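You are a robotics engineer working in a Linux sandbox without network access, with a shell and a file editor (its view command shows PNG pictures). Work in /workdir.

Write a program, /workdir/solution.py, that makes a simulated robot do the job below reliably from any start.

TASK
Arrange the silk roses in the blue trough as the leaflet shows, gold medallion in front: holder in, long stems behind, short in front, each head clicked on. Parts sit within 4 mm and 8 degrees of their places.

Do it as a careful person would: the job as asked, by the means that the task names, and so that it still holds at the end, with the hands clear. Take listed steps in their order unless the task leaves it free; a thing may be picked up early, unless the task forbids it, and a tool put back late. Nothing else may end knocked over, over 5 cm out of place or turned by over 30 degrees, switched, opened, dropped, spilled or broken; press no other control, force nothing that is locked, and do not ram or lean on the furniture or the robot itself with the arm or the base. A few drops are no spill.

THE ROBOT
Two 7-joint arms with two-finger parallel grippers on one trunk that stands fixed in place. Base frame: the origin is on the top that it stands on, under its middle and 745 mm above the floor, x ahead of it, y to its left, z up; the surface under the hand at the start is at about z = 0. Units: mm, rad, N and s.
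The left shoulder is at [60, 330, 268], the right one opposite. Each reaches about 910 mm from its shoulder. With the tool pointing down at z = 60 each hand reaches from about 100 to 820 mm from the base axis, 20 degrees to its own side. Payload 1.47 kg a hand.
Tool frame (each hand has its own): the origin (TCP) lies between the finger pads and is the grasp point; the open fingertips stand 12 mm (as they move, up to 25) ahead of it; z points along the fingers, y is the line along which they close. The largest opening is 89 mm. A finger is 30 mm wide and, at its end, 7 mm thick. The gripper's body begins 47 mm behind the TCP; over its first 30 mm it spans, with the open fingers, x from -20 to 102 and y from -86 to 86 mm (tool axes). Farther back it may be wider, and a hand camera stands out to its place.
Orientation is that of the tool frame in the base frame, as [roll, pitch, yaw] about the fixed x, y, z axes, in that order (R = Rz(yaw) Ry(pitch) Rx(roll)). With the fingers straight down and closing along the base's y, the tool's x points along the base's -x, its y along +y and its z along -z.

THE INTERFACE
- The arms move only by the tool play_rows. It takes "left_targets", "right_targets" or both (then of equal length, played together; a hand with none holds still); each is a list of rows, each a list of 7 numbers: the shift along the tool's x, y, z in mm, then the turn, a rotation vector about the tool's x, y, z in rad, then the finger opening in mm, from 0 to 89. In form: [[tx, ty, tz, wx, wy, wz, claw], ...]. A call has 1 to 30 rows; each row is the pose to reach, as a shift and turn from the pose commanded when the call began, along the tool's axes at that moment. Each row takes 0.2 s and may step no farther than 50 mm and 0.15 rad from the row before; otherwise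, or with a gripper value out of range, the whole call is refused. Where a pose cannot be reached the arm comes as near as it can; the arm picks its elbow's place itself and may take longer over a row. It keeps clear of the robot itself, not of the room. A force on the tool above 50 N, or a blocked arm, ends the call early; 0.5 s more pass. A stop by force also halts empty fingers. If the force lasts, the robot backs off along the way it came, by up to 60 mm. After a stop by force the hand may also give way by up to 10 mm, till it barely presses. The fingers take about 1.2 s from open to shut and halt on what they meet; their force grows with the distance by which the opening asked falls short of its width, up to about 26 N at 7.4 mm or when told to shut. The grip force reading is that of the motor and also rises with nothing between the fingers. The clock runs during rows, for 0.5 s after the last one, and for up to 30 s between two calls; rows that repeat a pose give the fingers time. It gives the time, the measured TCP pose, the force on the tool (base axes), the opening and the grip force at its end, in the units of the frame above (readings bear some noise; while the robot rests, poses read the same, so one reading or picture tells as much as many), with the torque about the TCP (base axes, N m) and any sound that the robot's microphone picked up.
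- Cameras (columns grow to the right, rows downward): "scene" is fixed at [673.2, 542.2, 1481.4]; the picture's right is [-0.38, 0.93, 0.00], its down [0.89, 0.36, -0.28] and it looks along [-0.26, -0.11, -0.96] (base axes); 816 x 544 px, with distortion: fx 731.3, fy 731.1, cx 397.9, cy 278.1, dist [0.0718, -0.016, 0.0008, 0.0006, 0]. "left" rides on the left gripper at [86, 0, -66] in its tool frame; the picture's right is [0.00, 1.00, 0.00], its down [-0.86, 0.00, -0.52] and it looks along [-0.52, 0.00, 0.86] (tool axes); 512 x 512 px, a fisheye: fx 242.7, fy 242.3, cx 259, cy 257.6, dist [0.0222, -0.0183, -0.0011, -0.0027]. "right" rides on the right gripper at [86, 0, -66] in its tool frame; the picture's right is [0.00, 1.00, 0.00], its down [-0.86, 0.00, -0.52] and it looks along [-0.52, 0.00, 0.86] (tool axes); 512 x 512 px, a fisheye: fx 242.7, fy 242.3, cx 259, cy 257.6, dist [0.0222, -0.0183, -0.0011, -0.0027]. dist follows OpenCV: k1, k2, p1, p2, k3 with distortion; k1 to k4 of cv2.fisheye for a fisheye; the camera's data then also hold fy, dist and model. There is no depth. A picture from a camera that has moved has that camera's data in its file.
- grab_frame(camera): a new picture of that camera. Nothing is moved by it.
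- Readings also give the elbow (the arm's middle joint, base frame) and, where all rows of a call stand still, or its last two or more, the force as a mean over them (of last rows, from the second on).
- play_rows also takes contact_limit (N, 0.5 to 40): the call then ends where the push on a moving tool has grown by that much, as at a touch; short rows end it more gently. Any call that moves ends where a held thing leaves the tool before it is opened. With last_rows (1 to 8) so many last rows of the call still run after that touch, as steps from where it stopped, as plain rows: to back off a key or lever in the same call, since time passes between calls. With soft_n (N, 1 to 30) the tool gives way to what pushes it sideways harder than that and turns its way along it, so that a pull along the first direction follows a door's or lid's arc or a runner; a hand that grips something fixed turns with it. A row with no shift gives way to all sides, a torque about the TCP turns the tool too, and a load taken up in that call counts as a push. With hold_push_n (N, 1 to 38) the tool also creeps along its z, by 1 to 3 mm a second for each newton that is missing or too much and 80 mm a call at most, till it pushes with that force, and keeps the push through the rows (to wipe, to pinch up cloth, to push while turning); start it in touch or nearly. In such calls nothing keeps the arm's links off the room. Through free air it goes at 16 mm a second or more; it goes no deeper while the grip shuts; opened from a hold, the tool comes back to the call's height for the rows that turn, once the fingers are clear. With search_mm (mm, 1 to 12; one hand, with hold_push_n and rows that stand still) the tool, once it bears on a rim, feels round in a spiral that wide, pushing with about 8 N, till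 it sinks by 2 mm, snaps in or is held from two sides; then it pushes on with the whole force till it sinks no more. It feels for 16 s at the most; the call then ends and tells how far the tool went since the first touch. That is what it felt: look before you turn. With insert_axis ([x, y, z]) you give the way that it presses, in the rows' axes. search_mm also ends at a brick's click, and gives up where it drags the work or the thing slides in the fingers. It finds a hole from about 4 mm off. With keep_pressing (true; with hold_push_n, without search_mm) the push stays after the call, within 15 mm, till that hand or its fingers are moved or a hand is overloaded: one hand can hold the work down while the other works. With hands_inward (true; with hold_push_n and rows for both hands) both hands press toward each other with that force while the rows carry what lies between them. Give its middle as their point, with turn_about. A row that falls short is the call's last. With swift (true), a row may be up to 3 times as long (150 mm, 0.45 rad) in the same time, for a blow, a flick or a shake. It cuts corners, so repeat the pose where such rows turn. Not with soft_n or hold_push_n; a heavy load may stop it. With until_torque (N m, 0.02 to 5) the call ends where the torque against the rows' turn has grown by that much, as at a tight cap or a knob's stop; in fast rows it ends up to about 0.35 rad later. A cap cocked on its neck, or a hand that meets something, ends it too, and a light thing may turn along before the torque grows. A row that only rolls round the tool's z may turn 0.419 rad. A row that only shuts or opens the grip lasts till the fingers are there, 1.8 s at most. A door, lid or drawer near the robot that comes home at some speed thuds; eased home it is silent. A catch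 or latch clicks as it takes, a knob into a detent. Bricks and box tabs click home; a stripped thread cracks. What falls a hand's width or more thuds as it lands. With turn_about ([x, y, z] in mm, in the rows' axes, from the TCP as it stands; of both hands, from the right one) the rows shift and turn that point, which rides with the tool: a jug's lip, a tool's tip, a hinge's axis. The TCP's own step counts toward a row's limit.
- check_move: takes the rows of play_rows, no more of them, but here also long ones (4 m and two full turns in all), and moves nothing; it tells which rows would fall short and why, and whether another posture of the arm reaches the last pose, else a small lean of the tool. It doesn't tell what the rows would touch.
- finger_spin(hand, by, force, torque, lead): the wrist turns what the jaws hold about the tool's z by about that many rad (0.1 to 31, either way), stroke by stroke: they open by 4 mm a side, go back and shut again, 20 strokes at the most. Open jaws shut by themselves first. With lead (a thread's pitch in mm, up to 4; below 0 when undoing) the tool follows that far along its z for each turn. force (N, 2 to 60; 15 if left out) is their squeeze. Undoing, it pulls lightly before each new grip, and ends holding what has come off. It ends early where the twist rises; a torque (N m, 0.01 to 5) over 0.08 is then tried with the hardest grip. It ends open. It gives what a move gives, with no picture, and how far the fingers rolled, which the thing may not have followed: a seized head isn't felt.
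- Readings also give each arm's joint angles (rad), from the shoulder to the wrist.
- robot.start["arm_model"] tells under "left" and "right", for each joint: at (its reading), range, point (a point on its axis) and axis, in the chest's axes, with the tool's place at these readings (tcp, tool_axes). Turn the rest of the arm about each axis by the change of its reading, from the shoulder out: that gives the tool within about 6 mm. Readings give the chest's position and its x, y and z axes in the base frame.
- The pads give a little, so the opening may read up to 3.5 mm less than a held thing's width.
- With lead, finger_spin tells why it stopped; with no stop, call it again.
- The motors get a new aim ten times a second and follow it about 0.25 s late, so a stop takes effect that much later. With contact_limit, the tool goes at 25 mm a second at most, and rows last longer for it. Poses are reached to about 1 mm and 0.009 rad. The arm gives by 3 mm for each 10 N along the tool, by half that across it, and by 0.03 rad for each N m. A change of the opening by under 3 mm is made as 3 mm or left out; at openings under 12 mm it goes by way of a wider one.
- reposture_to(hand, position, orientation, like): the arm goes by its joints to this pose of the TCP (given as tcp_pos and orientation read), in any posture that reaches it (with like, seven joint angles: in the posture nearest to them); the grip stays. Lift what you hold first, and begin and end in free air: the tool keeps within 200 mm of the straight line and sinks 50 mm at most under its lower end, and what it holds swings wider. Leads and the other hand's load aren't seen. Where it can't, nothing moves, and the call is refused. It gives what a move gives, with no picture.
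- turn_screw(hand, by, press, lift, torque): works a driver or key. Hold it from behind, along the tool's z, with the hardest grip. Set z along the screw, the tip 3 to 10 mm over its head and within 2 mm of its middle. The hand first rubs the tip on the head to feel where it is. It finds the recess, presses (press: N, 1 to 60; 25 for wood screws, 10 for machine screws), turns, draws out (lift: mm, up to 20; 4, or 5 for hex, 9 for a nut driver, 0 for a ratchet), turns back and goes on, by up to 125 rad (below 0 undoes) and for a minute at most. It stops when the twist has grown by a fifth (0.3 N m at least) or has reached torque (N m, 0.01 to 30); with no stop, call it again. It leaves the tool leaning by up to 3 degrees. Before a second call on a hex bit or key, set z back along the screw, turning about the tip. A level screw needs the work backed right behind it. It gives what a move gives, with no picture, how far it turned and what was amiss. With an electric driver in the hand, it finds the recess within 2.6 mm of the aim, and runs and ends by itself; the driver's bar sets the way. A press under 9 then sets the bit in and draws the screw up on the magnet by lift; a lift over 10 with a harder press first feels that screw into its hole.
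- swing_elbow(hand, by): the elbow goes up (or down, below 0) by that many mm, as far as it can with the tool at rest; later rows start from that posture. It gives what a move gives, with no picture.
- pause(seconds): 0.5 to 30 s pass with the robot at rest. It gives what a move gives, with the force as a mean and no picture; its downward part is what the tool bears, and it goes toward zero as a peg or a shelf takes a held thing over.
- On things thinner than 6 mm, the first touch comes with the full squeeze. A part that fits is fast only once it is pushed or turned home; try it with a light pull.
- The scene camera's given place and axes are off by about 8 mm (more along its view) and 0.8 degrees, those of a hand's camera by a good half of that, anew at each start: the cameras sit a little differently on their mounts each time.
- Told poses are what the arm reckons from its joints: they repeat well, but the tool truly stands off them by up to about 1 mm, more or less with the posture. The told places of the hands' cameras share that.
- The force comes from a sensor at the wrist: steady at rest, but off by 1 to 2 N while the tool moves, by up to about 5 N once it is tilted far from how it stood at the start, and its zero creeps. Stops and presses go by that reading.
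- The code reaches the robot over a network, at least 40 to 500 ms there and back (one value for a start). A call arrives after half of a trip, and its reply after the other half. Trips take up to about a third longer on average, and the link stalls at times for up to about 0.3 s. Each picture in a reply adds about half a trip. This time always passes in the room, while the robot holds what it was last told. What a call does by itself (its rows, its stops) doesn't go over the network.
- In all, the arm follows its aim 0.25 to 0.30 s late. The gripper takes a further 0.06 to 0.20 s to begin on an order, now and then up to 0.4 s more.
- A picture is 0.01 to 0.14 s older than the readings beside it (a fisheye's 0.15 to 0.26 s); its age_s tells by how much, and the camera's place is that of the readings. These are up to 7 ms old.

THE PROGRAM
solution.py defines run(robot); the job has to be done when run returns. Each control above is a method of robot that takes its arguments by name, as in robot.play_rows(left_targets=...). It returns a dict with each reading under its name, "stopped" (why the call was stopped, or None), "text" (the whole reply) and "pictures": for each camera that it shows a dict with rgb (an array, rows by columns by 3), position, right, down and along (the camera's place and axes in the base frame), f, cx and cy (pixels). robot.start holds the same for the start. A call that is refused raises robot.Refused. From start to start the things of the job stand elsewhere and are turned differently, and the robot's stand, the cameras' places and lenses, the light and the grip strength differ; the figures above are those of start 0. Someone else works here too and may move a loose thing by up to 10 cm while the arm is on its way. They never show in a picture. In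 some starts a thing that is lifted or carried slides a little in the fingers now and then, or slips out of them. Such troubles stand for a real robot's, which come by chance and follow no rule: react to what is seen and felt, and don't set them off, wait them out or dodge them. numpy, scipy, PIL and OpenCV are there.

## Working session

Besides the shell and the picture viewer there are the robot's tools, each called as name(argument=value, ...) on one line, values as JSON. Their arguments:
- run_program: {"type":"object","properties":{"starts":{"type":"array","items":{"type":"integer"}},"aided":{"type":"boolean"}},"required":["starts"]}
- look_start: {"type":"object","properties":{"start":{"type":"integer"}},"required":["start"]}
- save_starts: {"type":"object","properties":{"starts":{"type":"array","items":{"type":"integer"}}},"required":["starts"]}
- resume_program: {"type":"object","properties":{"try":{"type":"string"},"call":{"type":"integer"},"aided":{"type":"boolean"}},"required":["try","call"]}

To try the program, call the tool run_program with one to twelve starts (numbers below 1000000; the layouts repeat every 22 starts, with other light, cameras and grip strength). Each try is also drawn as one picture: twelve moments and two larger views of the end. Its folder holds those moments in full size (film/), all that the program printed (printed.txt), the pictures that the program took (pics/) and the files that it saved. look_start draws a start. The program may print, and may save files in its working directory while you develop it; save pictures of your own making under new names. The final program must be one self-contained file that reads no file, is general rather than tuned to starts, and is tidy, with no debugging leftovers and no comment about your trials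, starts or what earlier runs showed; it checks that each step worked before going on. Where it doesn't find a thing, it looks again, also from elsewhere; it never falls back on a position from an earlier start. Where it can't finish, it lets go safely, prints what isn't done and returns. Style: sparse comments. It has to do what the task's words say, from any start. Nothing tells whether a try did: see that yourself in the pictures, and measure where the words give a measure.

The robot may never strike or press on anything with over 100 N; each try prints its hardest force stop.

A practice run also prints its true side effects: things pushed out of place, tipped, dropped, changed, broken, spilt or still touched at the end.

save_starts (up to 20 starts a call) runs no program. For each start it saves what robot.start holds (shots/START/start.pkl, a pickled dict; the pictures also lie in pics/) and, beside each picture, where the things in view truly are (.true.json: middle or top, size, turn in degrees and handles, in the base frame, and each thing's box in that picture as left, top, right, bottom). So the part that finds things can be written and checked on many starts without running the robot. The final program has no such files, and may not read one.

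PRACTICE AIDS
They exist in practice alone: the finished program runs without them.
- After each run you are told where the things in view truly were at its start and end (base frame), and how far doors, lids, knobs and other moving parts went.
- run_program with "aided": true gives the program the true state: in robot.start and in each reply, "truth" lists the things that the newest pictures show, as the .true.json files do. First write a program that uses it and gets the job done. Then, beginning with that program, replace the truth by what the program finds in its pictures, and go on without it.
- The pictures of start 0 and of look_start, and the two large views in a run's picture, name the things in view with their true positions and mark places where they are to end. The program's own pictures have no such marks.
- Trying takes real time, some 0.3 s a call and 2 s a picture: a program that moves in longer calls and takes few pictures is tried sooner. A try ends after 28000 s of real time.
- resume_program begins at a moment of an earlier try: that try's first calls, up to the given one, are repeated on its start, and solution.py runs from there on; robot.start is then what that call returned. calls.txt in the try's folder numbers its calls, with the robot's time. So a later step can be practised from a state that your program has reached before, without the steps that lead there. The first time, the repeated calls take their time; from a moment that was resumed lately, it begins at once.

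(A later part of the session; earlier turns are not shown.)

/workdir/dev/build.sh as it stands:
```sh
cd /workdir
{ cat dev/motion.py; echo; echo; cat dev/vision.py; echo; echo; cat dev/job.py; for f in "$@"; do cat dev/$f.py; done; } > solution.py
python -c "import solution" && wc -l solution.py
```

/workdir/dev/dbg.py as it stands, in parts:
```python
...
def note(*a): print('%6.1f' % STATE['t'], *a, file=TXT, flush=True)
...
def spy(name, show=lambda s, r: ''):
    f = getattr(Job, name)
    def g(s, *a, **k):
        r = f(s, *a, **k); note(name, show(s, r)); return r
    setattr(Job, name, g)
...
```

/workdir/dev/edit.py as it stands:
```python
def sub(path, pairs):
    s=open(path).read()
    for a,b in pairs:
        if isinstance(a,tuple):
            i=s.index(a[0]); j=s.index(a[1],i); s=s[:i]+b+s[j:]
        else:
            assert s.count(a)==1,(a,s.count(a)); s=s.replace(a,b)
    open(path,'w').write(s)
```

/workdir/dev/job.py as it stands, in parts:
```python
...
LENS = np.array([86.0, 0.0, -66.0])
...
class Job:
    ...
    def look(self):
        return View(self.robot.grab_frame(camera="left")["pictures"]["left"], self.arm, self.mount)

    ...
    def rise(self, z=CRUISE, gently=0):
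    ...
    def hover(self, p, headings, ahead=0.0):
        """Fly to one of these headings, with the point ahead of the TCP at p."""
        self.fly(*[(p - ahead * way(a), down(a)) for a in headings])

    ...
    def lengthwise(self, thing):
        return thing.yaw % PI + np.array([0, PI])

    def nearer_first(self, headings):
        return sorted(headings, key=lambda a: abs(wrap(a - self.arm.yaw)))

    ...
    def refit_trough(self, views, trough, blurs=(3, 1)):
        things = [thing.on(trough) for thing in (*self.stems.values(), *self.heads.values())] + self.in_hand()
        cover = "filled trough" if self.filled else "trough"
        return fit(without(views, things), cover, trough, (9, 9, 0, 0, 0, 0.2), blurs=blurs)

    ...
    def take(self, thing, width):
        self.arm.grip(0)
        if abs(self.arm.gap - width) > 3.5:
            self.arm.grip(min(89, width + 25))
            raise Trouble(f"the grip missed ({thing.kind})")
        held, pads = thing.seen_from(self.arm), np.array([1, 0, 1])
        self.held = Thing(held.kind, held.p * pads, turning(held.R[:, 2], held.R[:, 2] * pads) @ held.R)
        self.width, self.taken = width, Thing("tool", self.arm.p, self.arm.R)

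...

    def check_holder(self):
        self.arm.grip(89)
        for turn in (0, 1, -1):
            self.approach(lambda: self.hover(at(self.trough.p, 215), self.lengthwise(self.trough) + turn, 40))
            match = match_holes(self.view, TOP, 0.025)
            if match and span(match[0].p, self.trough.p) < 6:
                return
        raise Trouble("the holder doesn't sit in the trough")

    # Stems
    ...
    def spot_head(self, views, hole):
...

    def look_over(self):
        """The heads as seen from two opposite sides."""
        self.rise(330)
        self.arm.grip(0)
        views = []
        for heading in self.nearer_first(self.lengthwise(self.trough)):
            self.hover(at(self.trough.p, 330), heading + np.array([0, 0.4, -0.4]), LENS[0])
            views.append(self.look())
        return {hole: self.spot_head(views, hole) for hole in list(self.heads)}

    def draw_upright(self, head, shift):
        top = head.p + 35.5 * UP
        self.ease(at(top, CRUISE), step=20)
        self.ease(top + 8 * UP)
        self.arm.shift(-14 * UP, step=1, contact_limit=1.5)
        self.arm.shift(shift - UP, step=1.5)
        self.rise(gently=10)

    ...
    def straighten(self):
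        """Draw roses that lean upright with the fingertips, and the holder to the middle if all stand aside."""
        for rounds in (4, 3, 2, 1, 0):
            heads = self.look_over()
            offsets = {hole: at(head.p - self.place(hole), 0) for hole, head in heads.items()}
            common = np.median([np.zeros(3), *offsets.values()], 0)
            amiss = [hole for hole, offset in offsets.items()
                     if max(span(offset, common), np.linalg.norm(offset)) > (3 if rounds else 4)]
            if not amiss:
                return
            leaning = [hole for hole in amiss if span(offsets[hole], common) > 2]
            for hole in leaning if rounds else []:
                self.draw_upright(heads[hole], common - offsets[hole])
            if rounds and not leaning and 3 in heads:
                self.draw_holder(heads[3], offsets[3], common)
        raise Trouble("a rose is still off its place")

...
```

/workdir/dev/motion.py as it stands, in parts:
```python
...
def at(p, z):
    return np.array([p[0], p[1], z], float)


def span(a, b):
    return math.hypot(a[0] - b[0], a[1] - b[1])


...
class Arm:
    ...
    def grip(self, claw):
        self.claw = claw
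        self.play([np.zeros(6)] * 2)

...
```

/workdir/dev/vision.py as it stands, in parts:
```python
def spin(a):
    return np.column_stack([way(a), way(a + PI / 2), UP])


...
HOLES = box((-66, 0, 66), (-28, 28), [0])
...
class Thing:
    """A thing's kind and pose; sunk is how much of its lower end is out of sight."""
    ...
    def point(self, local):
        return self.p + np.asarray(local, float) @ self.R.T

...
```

run_program(starts=[2202,1003,1128,1015], aided=true)

```text
start 2202: the program ran to its end; ended at 1105 s after 690 calls; force stops 0; side effects: none; picture: runs/088_start2202/film.png
truly, at the start (base frame, mm): blue flower trough middle [305.0, 311.0, 47.0], turned 89.0 degrees; green stem holder middle [450.0, 308.0, 43.0], turned 89.0 degrees; long rose stem middle [272.0, -18.0, 73.0], turned 179.0 degrees; long rose stem middle [274.0, 57.0, 73.0], turned 179.0 degrees; long rose stem middle [276.0, 132.0, 73.0], turned 179.0 degrees; short rose stem middle [402.0, -21.0, 56.0], turned 179.0 degrees; short rose stem middle [404.0, 54.0, 56.0], turned 179.0 degrees; short rose stem middle [406.0, 129.0, 56.0], turned 179.0 degrees; white silk rose middle [416.0, 566.0, 42.0], turned 89.0 degrees; red silk rose middle [295.0, 487.0, 42.0], turned 89.0 degrees; white silk rose middle [299.0, 651.0, 42.0], turned 89.0 degrees; pink silk rose middle [414.0, 484.0, 42.0], turned 89.0 degrees; yellow silk rose middle [419.0, 648.0, 42.0], turned 89.0 degrees; pink silk rose middle [297.0, 569.0, 42.0], turned 89.0 degrees; rose leaflet middle [-19.0, 661.0, 133.0], turned 79.0 degrees; brown work board middle [350.0, 310.0, 16.0], turned 89.0 degrees
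truly, at the end (base frame, mm): blue flower trough middle [305.0, 311.0, 47.0], turned 89.0 degrees; green stem holder middle [306.0, 312.0, 70.0], turned 88.0 degrees; long rose stem middle [276.0, 247.0, 108.0], turned 88.0 degrees; long rose stem middle [280.0, 380.0, 108.0], turned 88.0 degrees; long rose stem middle [278.0, 313.0, 108.0], turned 88.0 degrees; short rose stem middle [332.0, 245.0, 91.0], turned 88.0 degrees; short rose stem middle [337.0, 377.0, 91.0], turned 88.0 degrees; short rose stem middle [334.0, 311.0, 91.0], turned 88.0 degrees; white silk rose middle [276.0, 247.0, 185.0], turned 86.0 degrees; red silk rose middle [278.0, 312.0, 185.0], turned 87.0 degrees; white silk rose middle [280.0, 380.0, 185.0], turned 86.0 degrees; pink silk rose middle [332.0, 245.0, 150.0], turned 87.0 degrees; yellow silk rose middle [334.0, 311.0, 150.0], turned 87.0 degrees; pink silk rose middle [337.0, 377.0, 150.0], turned 86.0 degrees; brown work board middle [350.0, 310.0, 16.0], turned 89.0 degrees

start 1003: the program ran to its end; ended at 924 s after 592 calls; force stops 0; side effects: none; picture: runs/088_start1003/film.png
truly, at the start (base frame, mm): blue flower trough middle [305.0, 249.0, 47.0], turned 86.0 degrees; green stem holder middle [449.0, 241.0, 43.0], turned 86.0 degrees; long rose stem middle [259.0, -78.0, 73.0], turned 176.0 degrees; long rose stem middle [264.0, -3.0, 73.0], turned 176.0 degrees; long rose stem middle [268.0, 71.0, 73.0], turned 176.0 degrees; short rose stem middle [389.0, -86.0, 56.0], turned 176.0 degrees; short rose stem middle [394.0, -11.0, 56.0], turned 176.0 degrees; short rose stem middle [398.0, 63.0, 56.0], turned 176.0 degrees; white silk rose middle [425.0, 500.0, 42.0], turned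 86.0 degrees; red silk rose middle [300.0, 425.0, 42.0], turned 86.0 degrees; white silk rose middle [310.0, 589.0, 42.0], turned 86.0 degrees; pink silk rose middle [420.0, 418.0, 42.0], turned 86.0 degrees; yellow silk rose middle [430.0, 581.0, 42.0], turned 86.0 degrees; pink silk rose middle [305.0, 507.0, 42.0], turned 86.0 degrees; brown work board middle [349.0, 247.0, 16.0], turned 86.0 degrees
truly, at the end (base frame, mm): blue flower trough middle [305.0, 249.0, 47.0], turned 86.0 degrees; green stem holder middle [304.0, 250.0, 70.0], turned 87.0 degrees; long rose stem middle [273.0, 186.0, 108.0], turned 87.0 degrees; long rose stem middle [280.0, 318.0, 108.0], turned 87.0 degrees; long rose stem middle [277.0, 252.0, 108.0], turned 87.0 degrees; short rose stem middle [329.0, 183.0, 91.0], turned 88.0 degrees; short rose stem middle [336.0, 315.0, 91.0], turned 86.0 degrees; short rose stem middle [332.0, 249.0, 91.0], turned 87.0 degrees; white silk rose middle [273.0, 185.0, 185.0], turned 85.0 degrees; red silk rose middle [277.0, 251.0, 185.0], turned 86.0 degrees; white silk rose middle [280.0, 318.0, 185.0], turned 85.0 degrees; pink silk rose middle [329.0, 183.0, 150.0], turned 87.0 degrees; yellow silk rose middle [332.0, 249.0, 150.0], turned 87.0 degrees; pink silk rose middle [336.0, 315.0, 150.0], turned 85.0 degrees; brown work board middle [349.0, 247.0, 16.0], turned 86.0 degrees

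start 1128: the program ran to its end; ended at 925 s after 549 calls; force stops 0; side effects: none; picture: runs/088_start1128/film.png
truly, at the start (base frame, mm): blue flower trough middle [304.0, 350.0, 47.0], turned 93.0 degrees; green stem holder middle [446.0, 337.0, 43.0], turned 89.0 degrees; long rose stem middle [270.0, 11.0, 73.0], turned 179.0 degrees; long rose stem middle [271.0, 86.0, 73.0], turned 179.0 degrees; long rose stem middle [273.0, 161.0, 73.0], turned 179.0 degrees; short rose stem middle [400.0, 8.0, 56.0], turned 179.0 degrees; short rose stem middle [401.0, 83.0, 56.0], turned 179.0 degrees; short rose stem middle [403.0, 158.0, 56.0], turned 179.0 degrees; white silk rose middle [412.0, 595.0, 42.0], turned 89.0 degrees; red silk rose middle [290.0, 515.0, 42.0], turned 89.0 degrees; white silk rose middle [293.0, 679.0, 42.0], turned 89.0 degrees; pink silk rose middle [410.0, 513.0, 42.0], turned 89.0 degrees; yellow silk rose middle [413.0, 677.0, 42.0], turned 89.0 degrees; pink silk rose middle [292.0, 597.0, 42.0], turned 89.0 degrees; brown work board middle [346.0, 339.0, 16.0], turned 89.0 degrees
truly, at the end (base frame, mm): blue flower trough middle [304.0, 350.0, 47.0], turned 93.0 degrees; green stem holder middle [304.0, 350.0, 70.0], turned 92.0 degrees; long rose stem middle [279.0, 282.0, 108.0], turned 93.0 degrees; long rose stem middle [273.0, 415.0, 108.0], turned 92.0 degrees; short rose stem middle [335.0, 285.0, 91.0], turned 93.0 degrees; short rose stem middle [329.0, 417.0, 91.0], turned 92.0 degrees; short rose stem middle [332.0, 350.0, 91.0], turned 93.0 degrees; white silk rose middle [279.0, 282.0, 185.0], turned 93.0 degrees; red silk rose middle [276.0, 349.0, 185.0], turned 92.0 degrees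; white silk rose middle [273.0, 415.0, 185.0], turned 92.0 degrees; pink silk rose middle [335.0, 285.0, 150.0], turned 92.0 degrees; yellow silk rose middle [332.0, 350.0, 150.0], turned 92.0 degrees; pink silk rose middle [329.0, 417.0, 150.0], turned 92.0 degrees; brown work board middle [347.0, 339.0, 16.0], turned 89.0 degrees

start 1015: the program ran to its end; ended at 903 s after 572 calls; force stops 0; side effects: none; picture: runs/088_start1015/film.png
truly, at the start (base frame, mm): blue flower trough middle [307.0, 272.0, 47.0], turned 89.0 degrees; green stem holder middle [452.0, 270.0, 43.0], turned 89.0 degrees; long rose stem middle [278.0, -58.0, 73.0], turned 179.0 degrees; long rose stem middle [279.0, 17.0, 73.0], turned 179.0 degrees; long rose stem middle [280.0, 92.0, 73.0], turned 179.0 degrees; short rose stem middle [408.0, -59.0, 56.0], turned 179.0 degrees; short rose stem middle [409.0, 16.0, 56.0], turned 179.0 degrees; short rose stem middle [410.0, 91.0, 56.0], turned 179.0 degrees; white silk rose middle [414.0, 528.0, 42.0], turned 89.0 degrees; red silk rose middle [293.0, 447.0, 42.0], turned 89.0 degrees; white silk rose middle [295.0, 611.0, 42.0], turned 89.0 degrees; pink silk rose middle [413.0, 446.0, 42.0], turned 89.0 degrees; yellow silk rose middle [415.0, 610.0, 42.0], turned 89.0 degrees; pink silk rose middle [294.0, 529.0, 42.0], turned 89.0 degrees; brown work board middle [352.0, 271.0, 16.0], turned 89.0 degrees
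truly, at the end (base frame, mm): blue flower trough middle [307.0, 272.0, 47.0], turned 89.0 degrees; green stem holder middle [309.0, 272.0, 70.0], turned 89.0 degrees; long rose stem middle [280.0, 206.0, 108.0], turned 89.0 degrees; long rose stem middle [282.0, 339.0, 108.0], turned 89.0 degrees; short rose stem middle [337.0, 206.0, 91.0], turned 89.0 degrees; short rose stem middle [338.0, 338.0, 91.0], turned 89.0 degrees; short rose stem middle [337.0, 272.0, 91.0], turned 89.0 degrees; white silk rose middle [280.0, 206.0, 185.0], turned 90.0 degrees; red silk rose middle [281.0, 272.0, 185.0], turned 90.0 degrees; white silk rose middle [282.0, 339.0, 185.0], turned 90.0 degrees; pink silk rose middle [337.0, 206.0, 150.0], turned 89.0 degrees; yellow silk rose middle [337.0, 272.0, 150.0], turned 90.0 degrees; pink silk rose middle [338.0, 338.0, 150.0], turned 89.0 degrees; brown work board middle [352.0, 271.0, 16.0], turned 89.0 degrees
```

```bash
cd /workdir; for d in runs/088*; do echo $d; grep -h -E "CENT|TROUBLE" $d/dbg.txt | sed 's/CENT//' | cut -c1-200; done
```

```text
runs/088_start1003
 663.0  seen [-1.5  1.1] [1.4 0.6 2.9 2.1 2.5 1.3] true mean [-0.8  2.2] each [2.9 2.  3.1 2.3 3.3 2.1] tilt [0, 0, 0, 0, 0, 0] z 185 yaw -1 trough [305.0, 249.0]
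 668.9  seen [-1.2  1.6] [1.8 1.1 2.9 2.1 2.6 1.2] true mean [-0.8  2.2] each [2.9 2.  3.1 2.3 3.3 2.1] tilt [0, 0, 0, 0, 0, 0] z 185 yaw -1 trough [305.0, 249.0]
 668.9  ---- displace [3.99 0.33]
 684.9 draw_holder 
 693.5  seen [2.5 0.5] [2.2 3.1 3.9 2.  4.9 2.2] true mean [2.7 1.5] each [3.3 3.2 4.2 2.2 4.6 1.8] tilt [0, 0, 2, 0, 2, 0] z 185 yaw 0 trough [305.0, 249.0]
 706.5 draw_upright 
 713.5  seen [2.  1.1] [2.2 3.2 3.8 2.2 1.8 2.2] true mean [2.  1.7] each [3.3 3.2 4.2 2.2 2.2 1.8] tilt [0, 0, 2, 0, 0, 0] z 185 yaw 0 trough [305.0, 249.0]
 729.7 draw_holder 
 738.4  seen [-0.6 -0.3] [0.3 1.4 1.7 0.8 1.2 0.9] true mean [-0.3  0.8] each [1.9 1.5 1.3 1.  1.9 1.7] tilt [0, 0, 0, 0, 0, 0] z 185 yaw 0 trough [305.0, 249.0]
 744.3  seen [-0.7  0.1] [0.2 1.  1.9 0.6 1.4 0.9] true mean [-0.3  0.8] each [1.9 1.5 1.3 1.  1.9 1.7] tilt [0, 0, 0, 0, 0, 0] z 185 yaw 0 trough [305.0, 249.0]
 744.3  ---- displace [3.   2.64]
 760.1 draw_holder 
 768.7  seen [1.9 1.7] [2.4 3.3 2.2 3.5 2.3 2.4] true mean [1.8 1.5] each [3.2 2.7 2.2 2.8 1.8 1.8] tilt [0, 0, 0, 0, 0, 0] z 185 yaw -1 trough [305.0, 250.0]
 784.8 draw_holder 
 793.2  seen [ 0.1 -0.1] [0.7 1.6 1.3 0.1 0.7 0.1] true mean [0.3 0.5] each [1.9 1.5 1.  0.1 1.2 0.7] tilt [0, 0, 0, 0, 0, 0] z 185 yaw -1 trough [305.0, 249.0]
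 799.1  seen [-0.1 -0.1] [0.5 1.4 1.5 0.1 0.7 0.4] true mean [0.3 0.5] each [1.9 1.5 1.  0.1 1.2 0.7] tilt [0, 0, 0, 0, 0, 0] z 185 yaw -1 trough [305.0, 249.0]
 799.1  ---- displace [ 0.08 -4.  ]
 815.8 draw_holder 
 824.3  seen [ 0.2 -1.3] [1.8 3.  1.3 2.1 0.8 1.4] true mean [ 0.3 -0.8] each [1.7 2.6 0.1 2.2 1.5 1. ] tilt [0, 0, 0, 0, 0, 0] z 185 yaw -1 trough [305.0, 249.0]
 835.8 draw_upright 
 842.9  seen [ 0.2 -1.7] [2.  3.5 1.5 2.2 1.1 1.8] true mean [ 0.3 -0.7] each [1.7 2.6 0.1 1.3 1.5 1. ] tilt [0, 0, 0, 0, 0, 0] z 185 yaw -1 trough [305.0, 249.0]
 858.3 draw_upright 
 867.3  seen [-0.3 -1.1] [1.8 0.7 1.3 2.  0.8 1.4] true mean [ 0.  -0.3] each [1.7 0.5 0.1 1.3 1.5 1. ] tilt [0, 1, 0, 0, 0, 0] z 185 yaw -1 trough [305.0, 249.0]
 873.2  seen [-0.1 -1. ] [1.7 0.5 1.3 1.9 0.8 1.4] true mean [ 0.  -0.3] each [1.7 0.5 0.1 1.3 1.5 1. ] tilt [0, 1, 0, 0, 0, 0] z 185 yaw -1 trough [305.0, 249.0]
 873.2  ---- displace [-2.59  3.05]
 889.0 draw_holder 
 897.9  seen [-2.   2.5] [2.4 1.7 4.5 3.7 3.6 3.2] true mean [-2.3  2.8] each [3.1 2.4 4.2 4.3 4.  4.2] tilt [0, 0, 0, 0, 0, 0] z 185 yaw 0 trough [305.0, 249.0]
 915.1 draw_holder 
 923.7  seen [-0.5  1.1] [0.9 0.7 2.4 0.5 2.2 1.6] true mean [-0.5  1.2] each [1.9 0.5 2.2 0.1 2.6 2.1] tilt [0, 0, 0, 0, 0, 0] z 185 yaw 0 trough [305.0, 249.0]
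runs/088_start1015
 701.3  seen [0.9 0.4] [1.7 1.3 0.5 1.7 0.6 0.5] true mean [ 0.7 -0. ] each [2.2 1.3 1.1 1.1 1.3 0.5] tilt [0, 0, 0, 0, 0, 0] z 185 yaw 1 trough [307.0, 272.0]
 707.4  seen [0.7 0.5] [1.7 1.3 0.6 1.5 0.9 0.1] true mean [ 0.7 -0. ] each [2.2 1.3 1.1 1.1 1.3 0.5] tilt [0, 0, 0, 0, 0, 0] z 185 yaw 1 trough [307.0, 272.0]
 707.4  ---- displace [ 3.54 -1.86]
 724.5 draw_holder 
 733.6  seen [ 2.4 -0. ] [2.7 2.4 1.9 3.4 1.6 2.4] true mean [ 2.  -0.3] each [3.2 2.2 2.1 2.1 1.  1.9] tilt [0, 0, 0, 0, 0, 0] z 185 yaw 1 trough [307.0, 272.0]
 750.0 draw_holder 
 758.4  seen [-1.   0.2] [0.6 0.8 1.9 1.1 1.5 1. ] true mean [-1.  -0.3] each [0.5 1.  1.1 1.1 2.2 1.3] tilt [0, 0, 0, 0, 0, 0] z 185 yaw 1 trough [307.0, 272.0]
 764.5  seen [-0.8  0.2] [0.3 0.7 1.6 1.  1.2 0.7] true mean [-1.  -0.3] each [0.5 1.  1.1 1.1 2.2 1.3] tilt [0, 0, 0, 0, 0, 0] z 185 yaw 1 trough [307.0, 272.0]
 764.5  ---- displace [ 3.83 -1.14]
 781.2 draw_holder 
 789.9  seen [ 2.2 -0.7] [2.6 2.5 1.8 3.4 1.9 2.3] true mean [ 1.8 -0.8] each [2.2 2.6 2.1 2.5 1.  1.9] tilt [0, 0, 0, 0, 0, 0] z 185 yaw 1 trough [307.0, 272.0]
 806.0 draw_holder 
 814.9  seen [ 0.1 -0.3] [0.4 0.6 0.5 0.4 0.2 0.4] true mean [-0.3 -0.7] each [0.5 1.5 0.5 1.1 1.3 0.5] tilt [0, 0, 0, 0, 0, 0] z 185 yaw 1 trough [307.0, 272.0]
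 821.0  seen [ 0.1 -0.3] [0.5 0.7 0.5 0.4 0.1 0.4] true mean [-0.3 -0.7] each [0.5 1.5 0.5 1.1 1.3 0.5] tilt [0, 0, 0, 0, 0, 0] z 185 yaw 1 trough [307.0, 272.0]
 821.0  ---- displace [ 1.04 -3.86]
 837.4 draw_holder 
 846.2  seen [ 0.7 -2.5] [2.8 3.2 2.3 3.4 2.1 2.5] true mean [ 0.7 -2.2] each [1.9 2.7 2.7 2.7 1.5 2.5] tilt [0, 0, 0, 0, 0, 0] z 185 yaw 1 trough [307.0, 272.0]
 862.3 draw_holder 
 870.8  seen [1.  0.6] [1.2 1.  0.8 1.3 1.8 1.8] true mean [0.2 0.3] each [0.5 0.5 1.1 0.5 0.5 0.5] tilt [0, 0, 0, 0, 0, 0] z 185 yaw 1 trough [307.0, 272.0]
 876.9  seen [0.4 0.8] [0.6 0.3 0.6 1.2 1.4 1.5] true mean [0.2 0.3] each [0.5 0.5 1.1 0.5 0.5 0.5] tilt [0, 0, 0, 0, 0, 0] z 185 yaw 1 trough [307.0, 272.0]
 876.9  ---- displace [ 4.   -0.08]
 893.8 draw_holder 
 902.5  seen [2.4 0.1] [3.  2.5 2.  2.8 2.6 2.3] true mean [2.2 0.2] each [3.2 2.2 2.1 2.1 1.9 1.9] tilt [0, 0, 0, 0, 0, 0] z 185 yaw 1 trough [307.0, 272.0]
runs/088_start1128
 740.6  seen [-1.4  0.4] [1.7 1.3 1.9 2.2 1.4 1.3] true mean [-1.2  0.3] each [1.5 2.  1.1 2.1 0.8 0.7] tilt [0, 0, 0, 0, 0, 0] z 185 yaw 0 trough [304.0, 350.0]
 747.2  seen [-1.6  0.4] [1.7 1.2 1.9 2.3 1.6 1.5] true mean [-1.2  0.3] each [1.5 2.  1.1 2.1 0.8 0.7] tilt [0, 0, 0, 0, 0, 0] z 185 yaw 0 trough [304.0, 350.0]
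 747.2  ---- displace [-0.62  3.95]
 764.8 draw_holder 
 773.9  seen [-1.   1.7] [2.3 2.5 2.  1.8 2.6 2. ] true mean [-1.   1.5] each [2.  2.8 1.1 1.8 1.7 1.7] tilt [0, 0, 0, 0, 0, 0] z 185 yaw -1 trough [304.0, 350.0]
 780.4  seen [-0.8  1.4] [2.  2.1 1.8 1.6 2.5 1.8] true mean [-1.   1.5] each [2.  2.8 1.1 1.8 1.7 1.7] tilt [0, 0, 0, 0, 0, 0] z 185 yaw -1 trough [304.0, 350.0]
 780.4  ---- displace [-0.07 -4.  ]
 797.5 draw_holder 
 806.5  seen [-0.5 -2. ] [2.1 2.  2.6 1.9 1.2 2.6] true mean [-0.3 -1.7] each [1.6 1.7 2.5 1.5 1.5 1.6] tilt [0, 0, 0, 0, 0, 0] z 185 yaw -1 trough [304.0, 350.0]
 813.1  seen [-0.3 -1.9] [1.9 2.  2.5 1.9 0.9 2.4] true mean [-0.3 -1.7] each [1.6 1.7 2.5 1.5 1.5 1.6] tilt [0, 0, 0, 0, 0, 0] z 185 yaw -1 trough [304.0, 350.0]
 813.1  ---- displace [3.1  2.53]
 830.5 draw_holder 
 839.6  seen [1.8 1.6] [2.1 2.6 1.9 3.3 3.4 1.9] true mean [1.8 1.5] each [2.1 2.  2.1 3.2 3.  2.1] tilt [0, 0, 0, 0, 0, 0] z 185 yaw -1 trough [304.0, 350.0]
 856.9 draw_holder 
 865.6  seen [0.4 0.2] [1.  1.  0.2 0.4 1.6 0.6] true mean [0.5 0.2] each [0.7 0.6 1.1 0.5 0.8 0.7] tilt [0, 0, 0, 0, 0, 0] z 185 yaw -1 trough [304.0, 350.0]
 872.2  seen [0.3 0. ] [0.9 1.  0.2 0.6 1.4 0.5] true mean [0.5 0.2] each [0.7 0.6 1.1 0.5 0.8 0.7] tilt [0, 0, 0, 0, 0, 0] z 185 yaw -1 trough [304.0, 350.0]
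 872.2  ---- displace [ 2.42 -3.18]
 889.3 draw_holder 
 898.0  seen [ 2.3 -1.3] [2.5 2.5 2.4 3.9 2.4 2.3] true mean [ 2.2 -1.8] each [2.2 2.2 3.2 3.9 2.8 2.8] tilt [0, 0, 0, 0, 0, 0] z 185 yaw -1 trough [304.0, 350.0]
 915.5 draw_holder 
 924.6  seen [-0.4 -0.2] [1.3 0.7 1.3 0.6 1.  0.2] true mean [ 0.  -0.3] each [0.7 0.8 1.5 0.5 0.6 0.7] tilt [0, 0, 0, 0, 0, 0] z 185 yaw -1 trough [304.0, 350.0]
runs/088_start2202
 722.9  seen [1.1 0.1] [2.1 2.8 0.3 4.1 2.  3.5] true mean [0.8 2. ] each [2.6 2.6 2.1 4.9 2.9 4.1] tilt [0, 0, 0, 2, 0, 2] z 185 yaw -2 trough [305.0, 311.0]
 736.5 draw_upright 
 748.4 draw_upright 
 755.6  seen [2.4 0.4] [2.6 3.2 0.9 2.5 2.4 2.5] true mean [1.8 1.2] each [2.6 2.6 2.1 2.5 2.9 4.1] tilt [0, 0, 0, 2, 0, 0] z 185 yaw -2 trough [305.0, 311.0]
 769.6 draw_upright 
 777.0  seen [ 2.8 -0.4] [2.9 3.3 1.  3.2 2.4 2.9] true mean [2.7 1.2] each [2.6 2.6 2.1 3.4 2.9 4.1] tilt [0, 0, 0, 0, 0, 0] z 185 yaw -2 trough [305.0, 311.0]
 794.3 draw_holder 
 803.1  seen [-0.4  0.1] [0.4 4.3 2.3 0.8 0.2 0.3] true mean [-0.8  1.5] each [1.7 5.1 1.1 2.5 1.  2.7] tilt [0, 2, 0, 0, 0, 0] z 185 yaw -2 trough [305.0, 311.0]
 815.4 draw_upright 
 822.7  seen [-0.2 -0.1] [0.8 0.4 2.6 0.7 0.2 0.2] true mean [-0.2  1.5] each [1.7 1.7 1.1 2.5 1.  2.7] tilt [0, 0, 0, 0, 0, 0] z 185 yaw -2 trough [305.0, 311.0]
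 828.9  seen [-0.4  0.2] [0.6 0.3 2.5 0.9 0.3 0.5] true mean [-0.2  1.5] each [1.7 1.7 1.1 2.5 1.  2.7] tilt [0, 0, 0, 0, 0, 0] z 185 yaw -2 trough [305.0, 311.0]
 828.9  ---- displace [-4.    0.17]
 845.3 draw_holder 
 854.2  seen [-2.   0.1] [2.2 1.7 4.3 3.2 2.1 1.9] true mean [-1.2  0.8] each [2.4 2.4 2.1 1.8 1.3 2.8] tilt [0, 0, 0, 2, 0, 0] z 185 yaw -2 trough [305.0, 311.0]
 869.2 draw_upright 
 880.6 draw_upright 
 888.1  seen [-1.8  0.3] [1.6 1.  3.8 2.  1.8 1.8] true mean [-1.7  1.7] each [2.4 2.4 2.5 2.5 1.9 2.8] tilt [0, 0, 0, 0, 0, 0] z 185 yaw -2 trough [305.0, 311.0]
 903.2 draw_upright 
 910.8  seen [-1.8  0.3] [1.8 1.2 3.8 2.1 1.8 1.7] true mean [-1.7  1.7] each [2.4 2.4 2.5 3.2 1.3 2.8] tilt [0, 0, 0, 0, 0, 0] z 185 yaw -2 trough [305.0, 311.0]
 925.9 draw_upright 
 934.8  seen [-1.8  0.5] [1.7 1.1 3.6 2.2 1.8 1.9] true mean [-1.7  1.8] each [2.4 2.4 2.5 3.2 1.9 2.8] tilt [0, 0, 0, 0, 0, 0] z 185 yaw -2 trough [305.0, 311.0]
 950.9 draw_holder 
 959.8  seen [0.5 0.3] [1.1 1.2 1.2 0.6 0.7 0.4] true mean [0.7 1.7] each [1.9 1.5 1.5 1.8 1.7 2.7] tilt [0, 0, 0, 0, 0, 0] z 185 yaw -2 trough [305.0, 311.0]
 966.0  seen [ 0.6 -0. ] [1.4 1.6 0.8 0.9 0.7 0.2] true mean [0.7 1.7] each [1.9 1.5 1.5 1.8 1.7 2.7] tilt [0, 0, 0, 0, 0, 0] z 185 yaw -2 trough [305.0, 311.0]
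 966.0  ---- displace [-0.86  3.91]
 983.1 draw_holder 
 991.8  seen [-0.3  0.8] [0.6 0.7 2.1 0.8 1.  1.2] true mean [0.2 2.2] each [2.5 2.6 1.5 2.5 1.7 2.7] tilt [0, 0, 0, 0, 0, 0] z 185 yaw -2 trough [305.0, 311.0]
 997.9  seen [-0.3  0.8] [0.7 0.7 2.1 0.6 1.2 1.1] true mean [0.2 2.2] each [2.5 2.6 1.5 2.5 1.7 2.7] tilt [0, 0, 0, 0, 0, 0] z 185 yaw -2 trough [305.0, 311.0]
 997.9  ---- displace [ 2.03 -3.45]
1014.8 draw_holder 
1023.5  seen [ 2.3 -3. ] [4.3 4.1 3.2 3.9 3.7 3.4] true mean [ 2.5 -1.7] each [3.3 2.6 3.2 3.3 3.2 2.9] tilt [0, 0, 0, 0, 0, 0] z 185 yaw -2 trough [305.0, 311.0]
1039.6 draw_holder 
1048.4  seen [ 0.7 -0.8] [1.7 1.2 1.2 0.7 1.9 1.3] true mean [1.  0.5] each [0.5 0.5 1.1 1.8 1.9 2.4] tilt [0, 0, 0, 0, 0, 0] z 185 yaw -2 trough [305.0, 311.0]
1054.5  seen [ 0.4 -0.6] [1.4 0.9 1.3 0.5 1.4 1.1] true mean [1.  0.5] each [0.5 0.5 1.1 1.8 1.9 2.4] tilt [0, 0, 0, 0, 0, 0] z 185 yaw -2 trough [305.0, 311.0]
1054.5  ---- displace [-3.31 -2.25]
1071.0 draw_holder 
1079.6  seen [-1.5 -1.7] [2.8 2.4 3.7 2.7 2.  2. ] true mean [-1.7 -0.5] each [2.4 1.9 2.1 2.1 1.3 1.3] tilt [0, 0, 0, 0, 0, 0] z 185 yaw -2 trough [305.0, 311.0]
1095.7 draw_holder 
1104.5  seen [ 0.8 -0.4] [1.3 0.8 0.9 1.2 1.6 1.6] true mean [1.2 1. ] each [0.5 1.5 1.1 1.1 2.9 3.1] tilt [0, 0, 0, 0, 0, 0] z 185 yaw -2 trough [305.0, 311.0]
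```

```bash
cd /workdir/dev; PYTHONPATH=.:$PYTHONPATH python - <<'E'
from edit import sub
sub('job.py', [(('    def look_over(self):', '    def draw_upright'), ''),
('''            heads = self.look_over()
''', '''            self.arm.grip(0)
            views = self.look_over()
            heads = {hole: self.spot_head(views, hole) for hole in list(self.heads)}
'''),
('''            if rounds and not leaning and 3 in heads:
''', '''            if rounds and np.linalg.norm(common) > 1 and 3 in heads and 3 not in leaning:
'''),
('''    def check_holder(self):
''', '''    def look_over(self):
        """Pictures of the trough from two opposite sides, in which the camera's errors cancel."""
        self.rise(330)
        views = []
        for heading in self.nearer_first(self.lengthwise(self.trough)):
            self.hover(at(self.trough.p, 330), heading + np.array([0, 0.4, -0.4]), LENS[0])
            views.append(self.look())
        return views

    def check_holder(self):
'''),
('''            if match and span(match[0].p, self.trough.p) < 6:
                return
''', '''            if match and span(match[0].p, self.trough.p) < 6:
                self.trough = self.refit_trough(self.look_over(), self.trough)
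                return
'''),
])
E
cat > cent.py <<'E'


def true_offsets(s):
    T = STATE['truth']; tr = [t for t in T if 'trough' in t['name']][0]; H = [t for t in T if 'silk' in t['name']]
    F = Thing('trough', at(tr['centre'], 0), spin(math.radians(tr['yaw']))); P = F.point(HOLES)
    hs = [min(H, key=lambda h: span(h['centre'], p)) for p in P]
    off = np.array([np.array(h['centre']) - p for h, p in zip(hs, P)])[:, :2]
    return off, [int(h['tilt']) for h in hs]
_lo = Job.look_over
def lo(s):
    views = _lo(s)
    if len(s.heads) < 6: STATE['old'] = s.trough; return views
    hp = np.array([s.spot_head(views, h).p for h in range(6)]); true, tilt = true_offsets(s)
    off, old = (hp - s.trough.point(HOLES))[:, :2], (hp - STATE['old'].point(HOLES))[:, :2]
    note('CENT seen', np.linalg.norm(off, axis=1).round(1), 'true', np.linalg.norm(true, axis=1).round(1), tilt, 'err new', (off - true).mean(0).round(1), 'old', (old - true).mean(0).round(1), 'truemean', true.mean(0).round(1)); return views
Job.look_over = lo
spy('draw_holder', lambda s, r: 'CENT'); spy('draw_upright', lambda s, r: 'CENT')
E
cd ..; sh dev/build.sh dbg cent
```

```text
1551 solution.py
```

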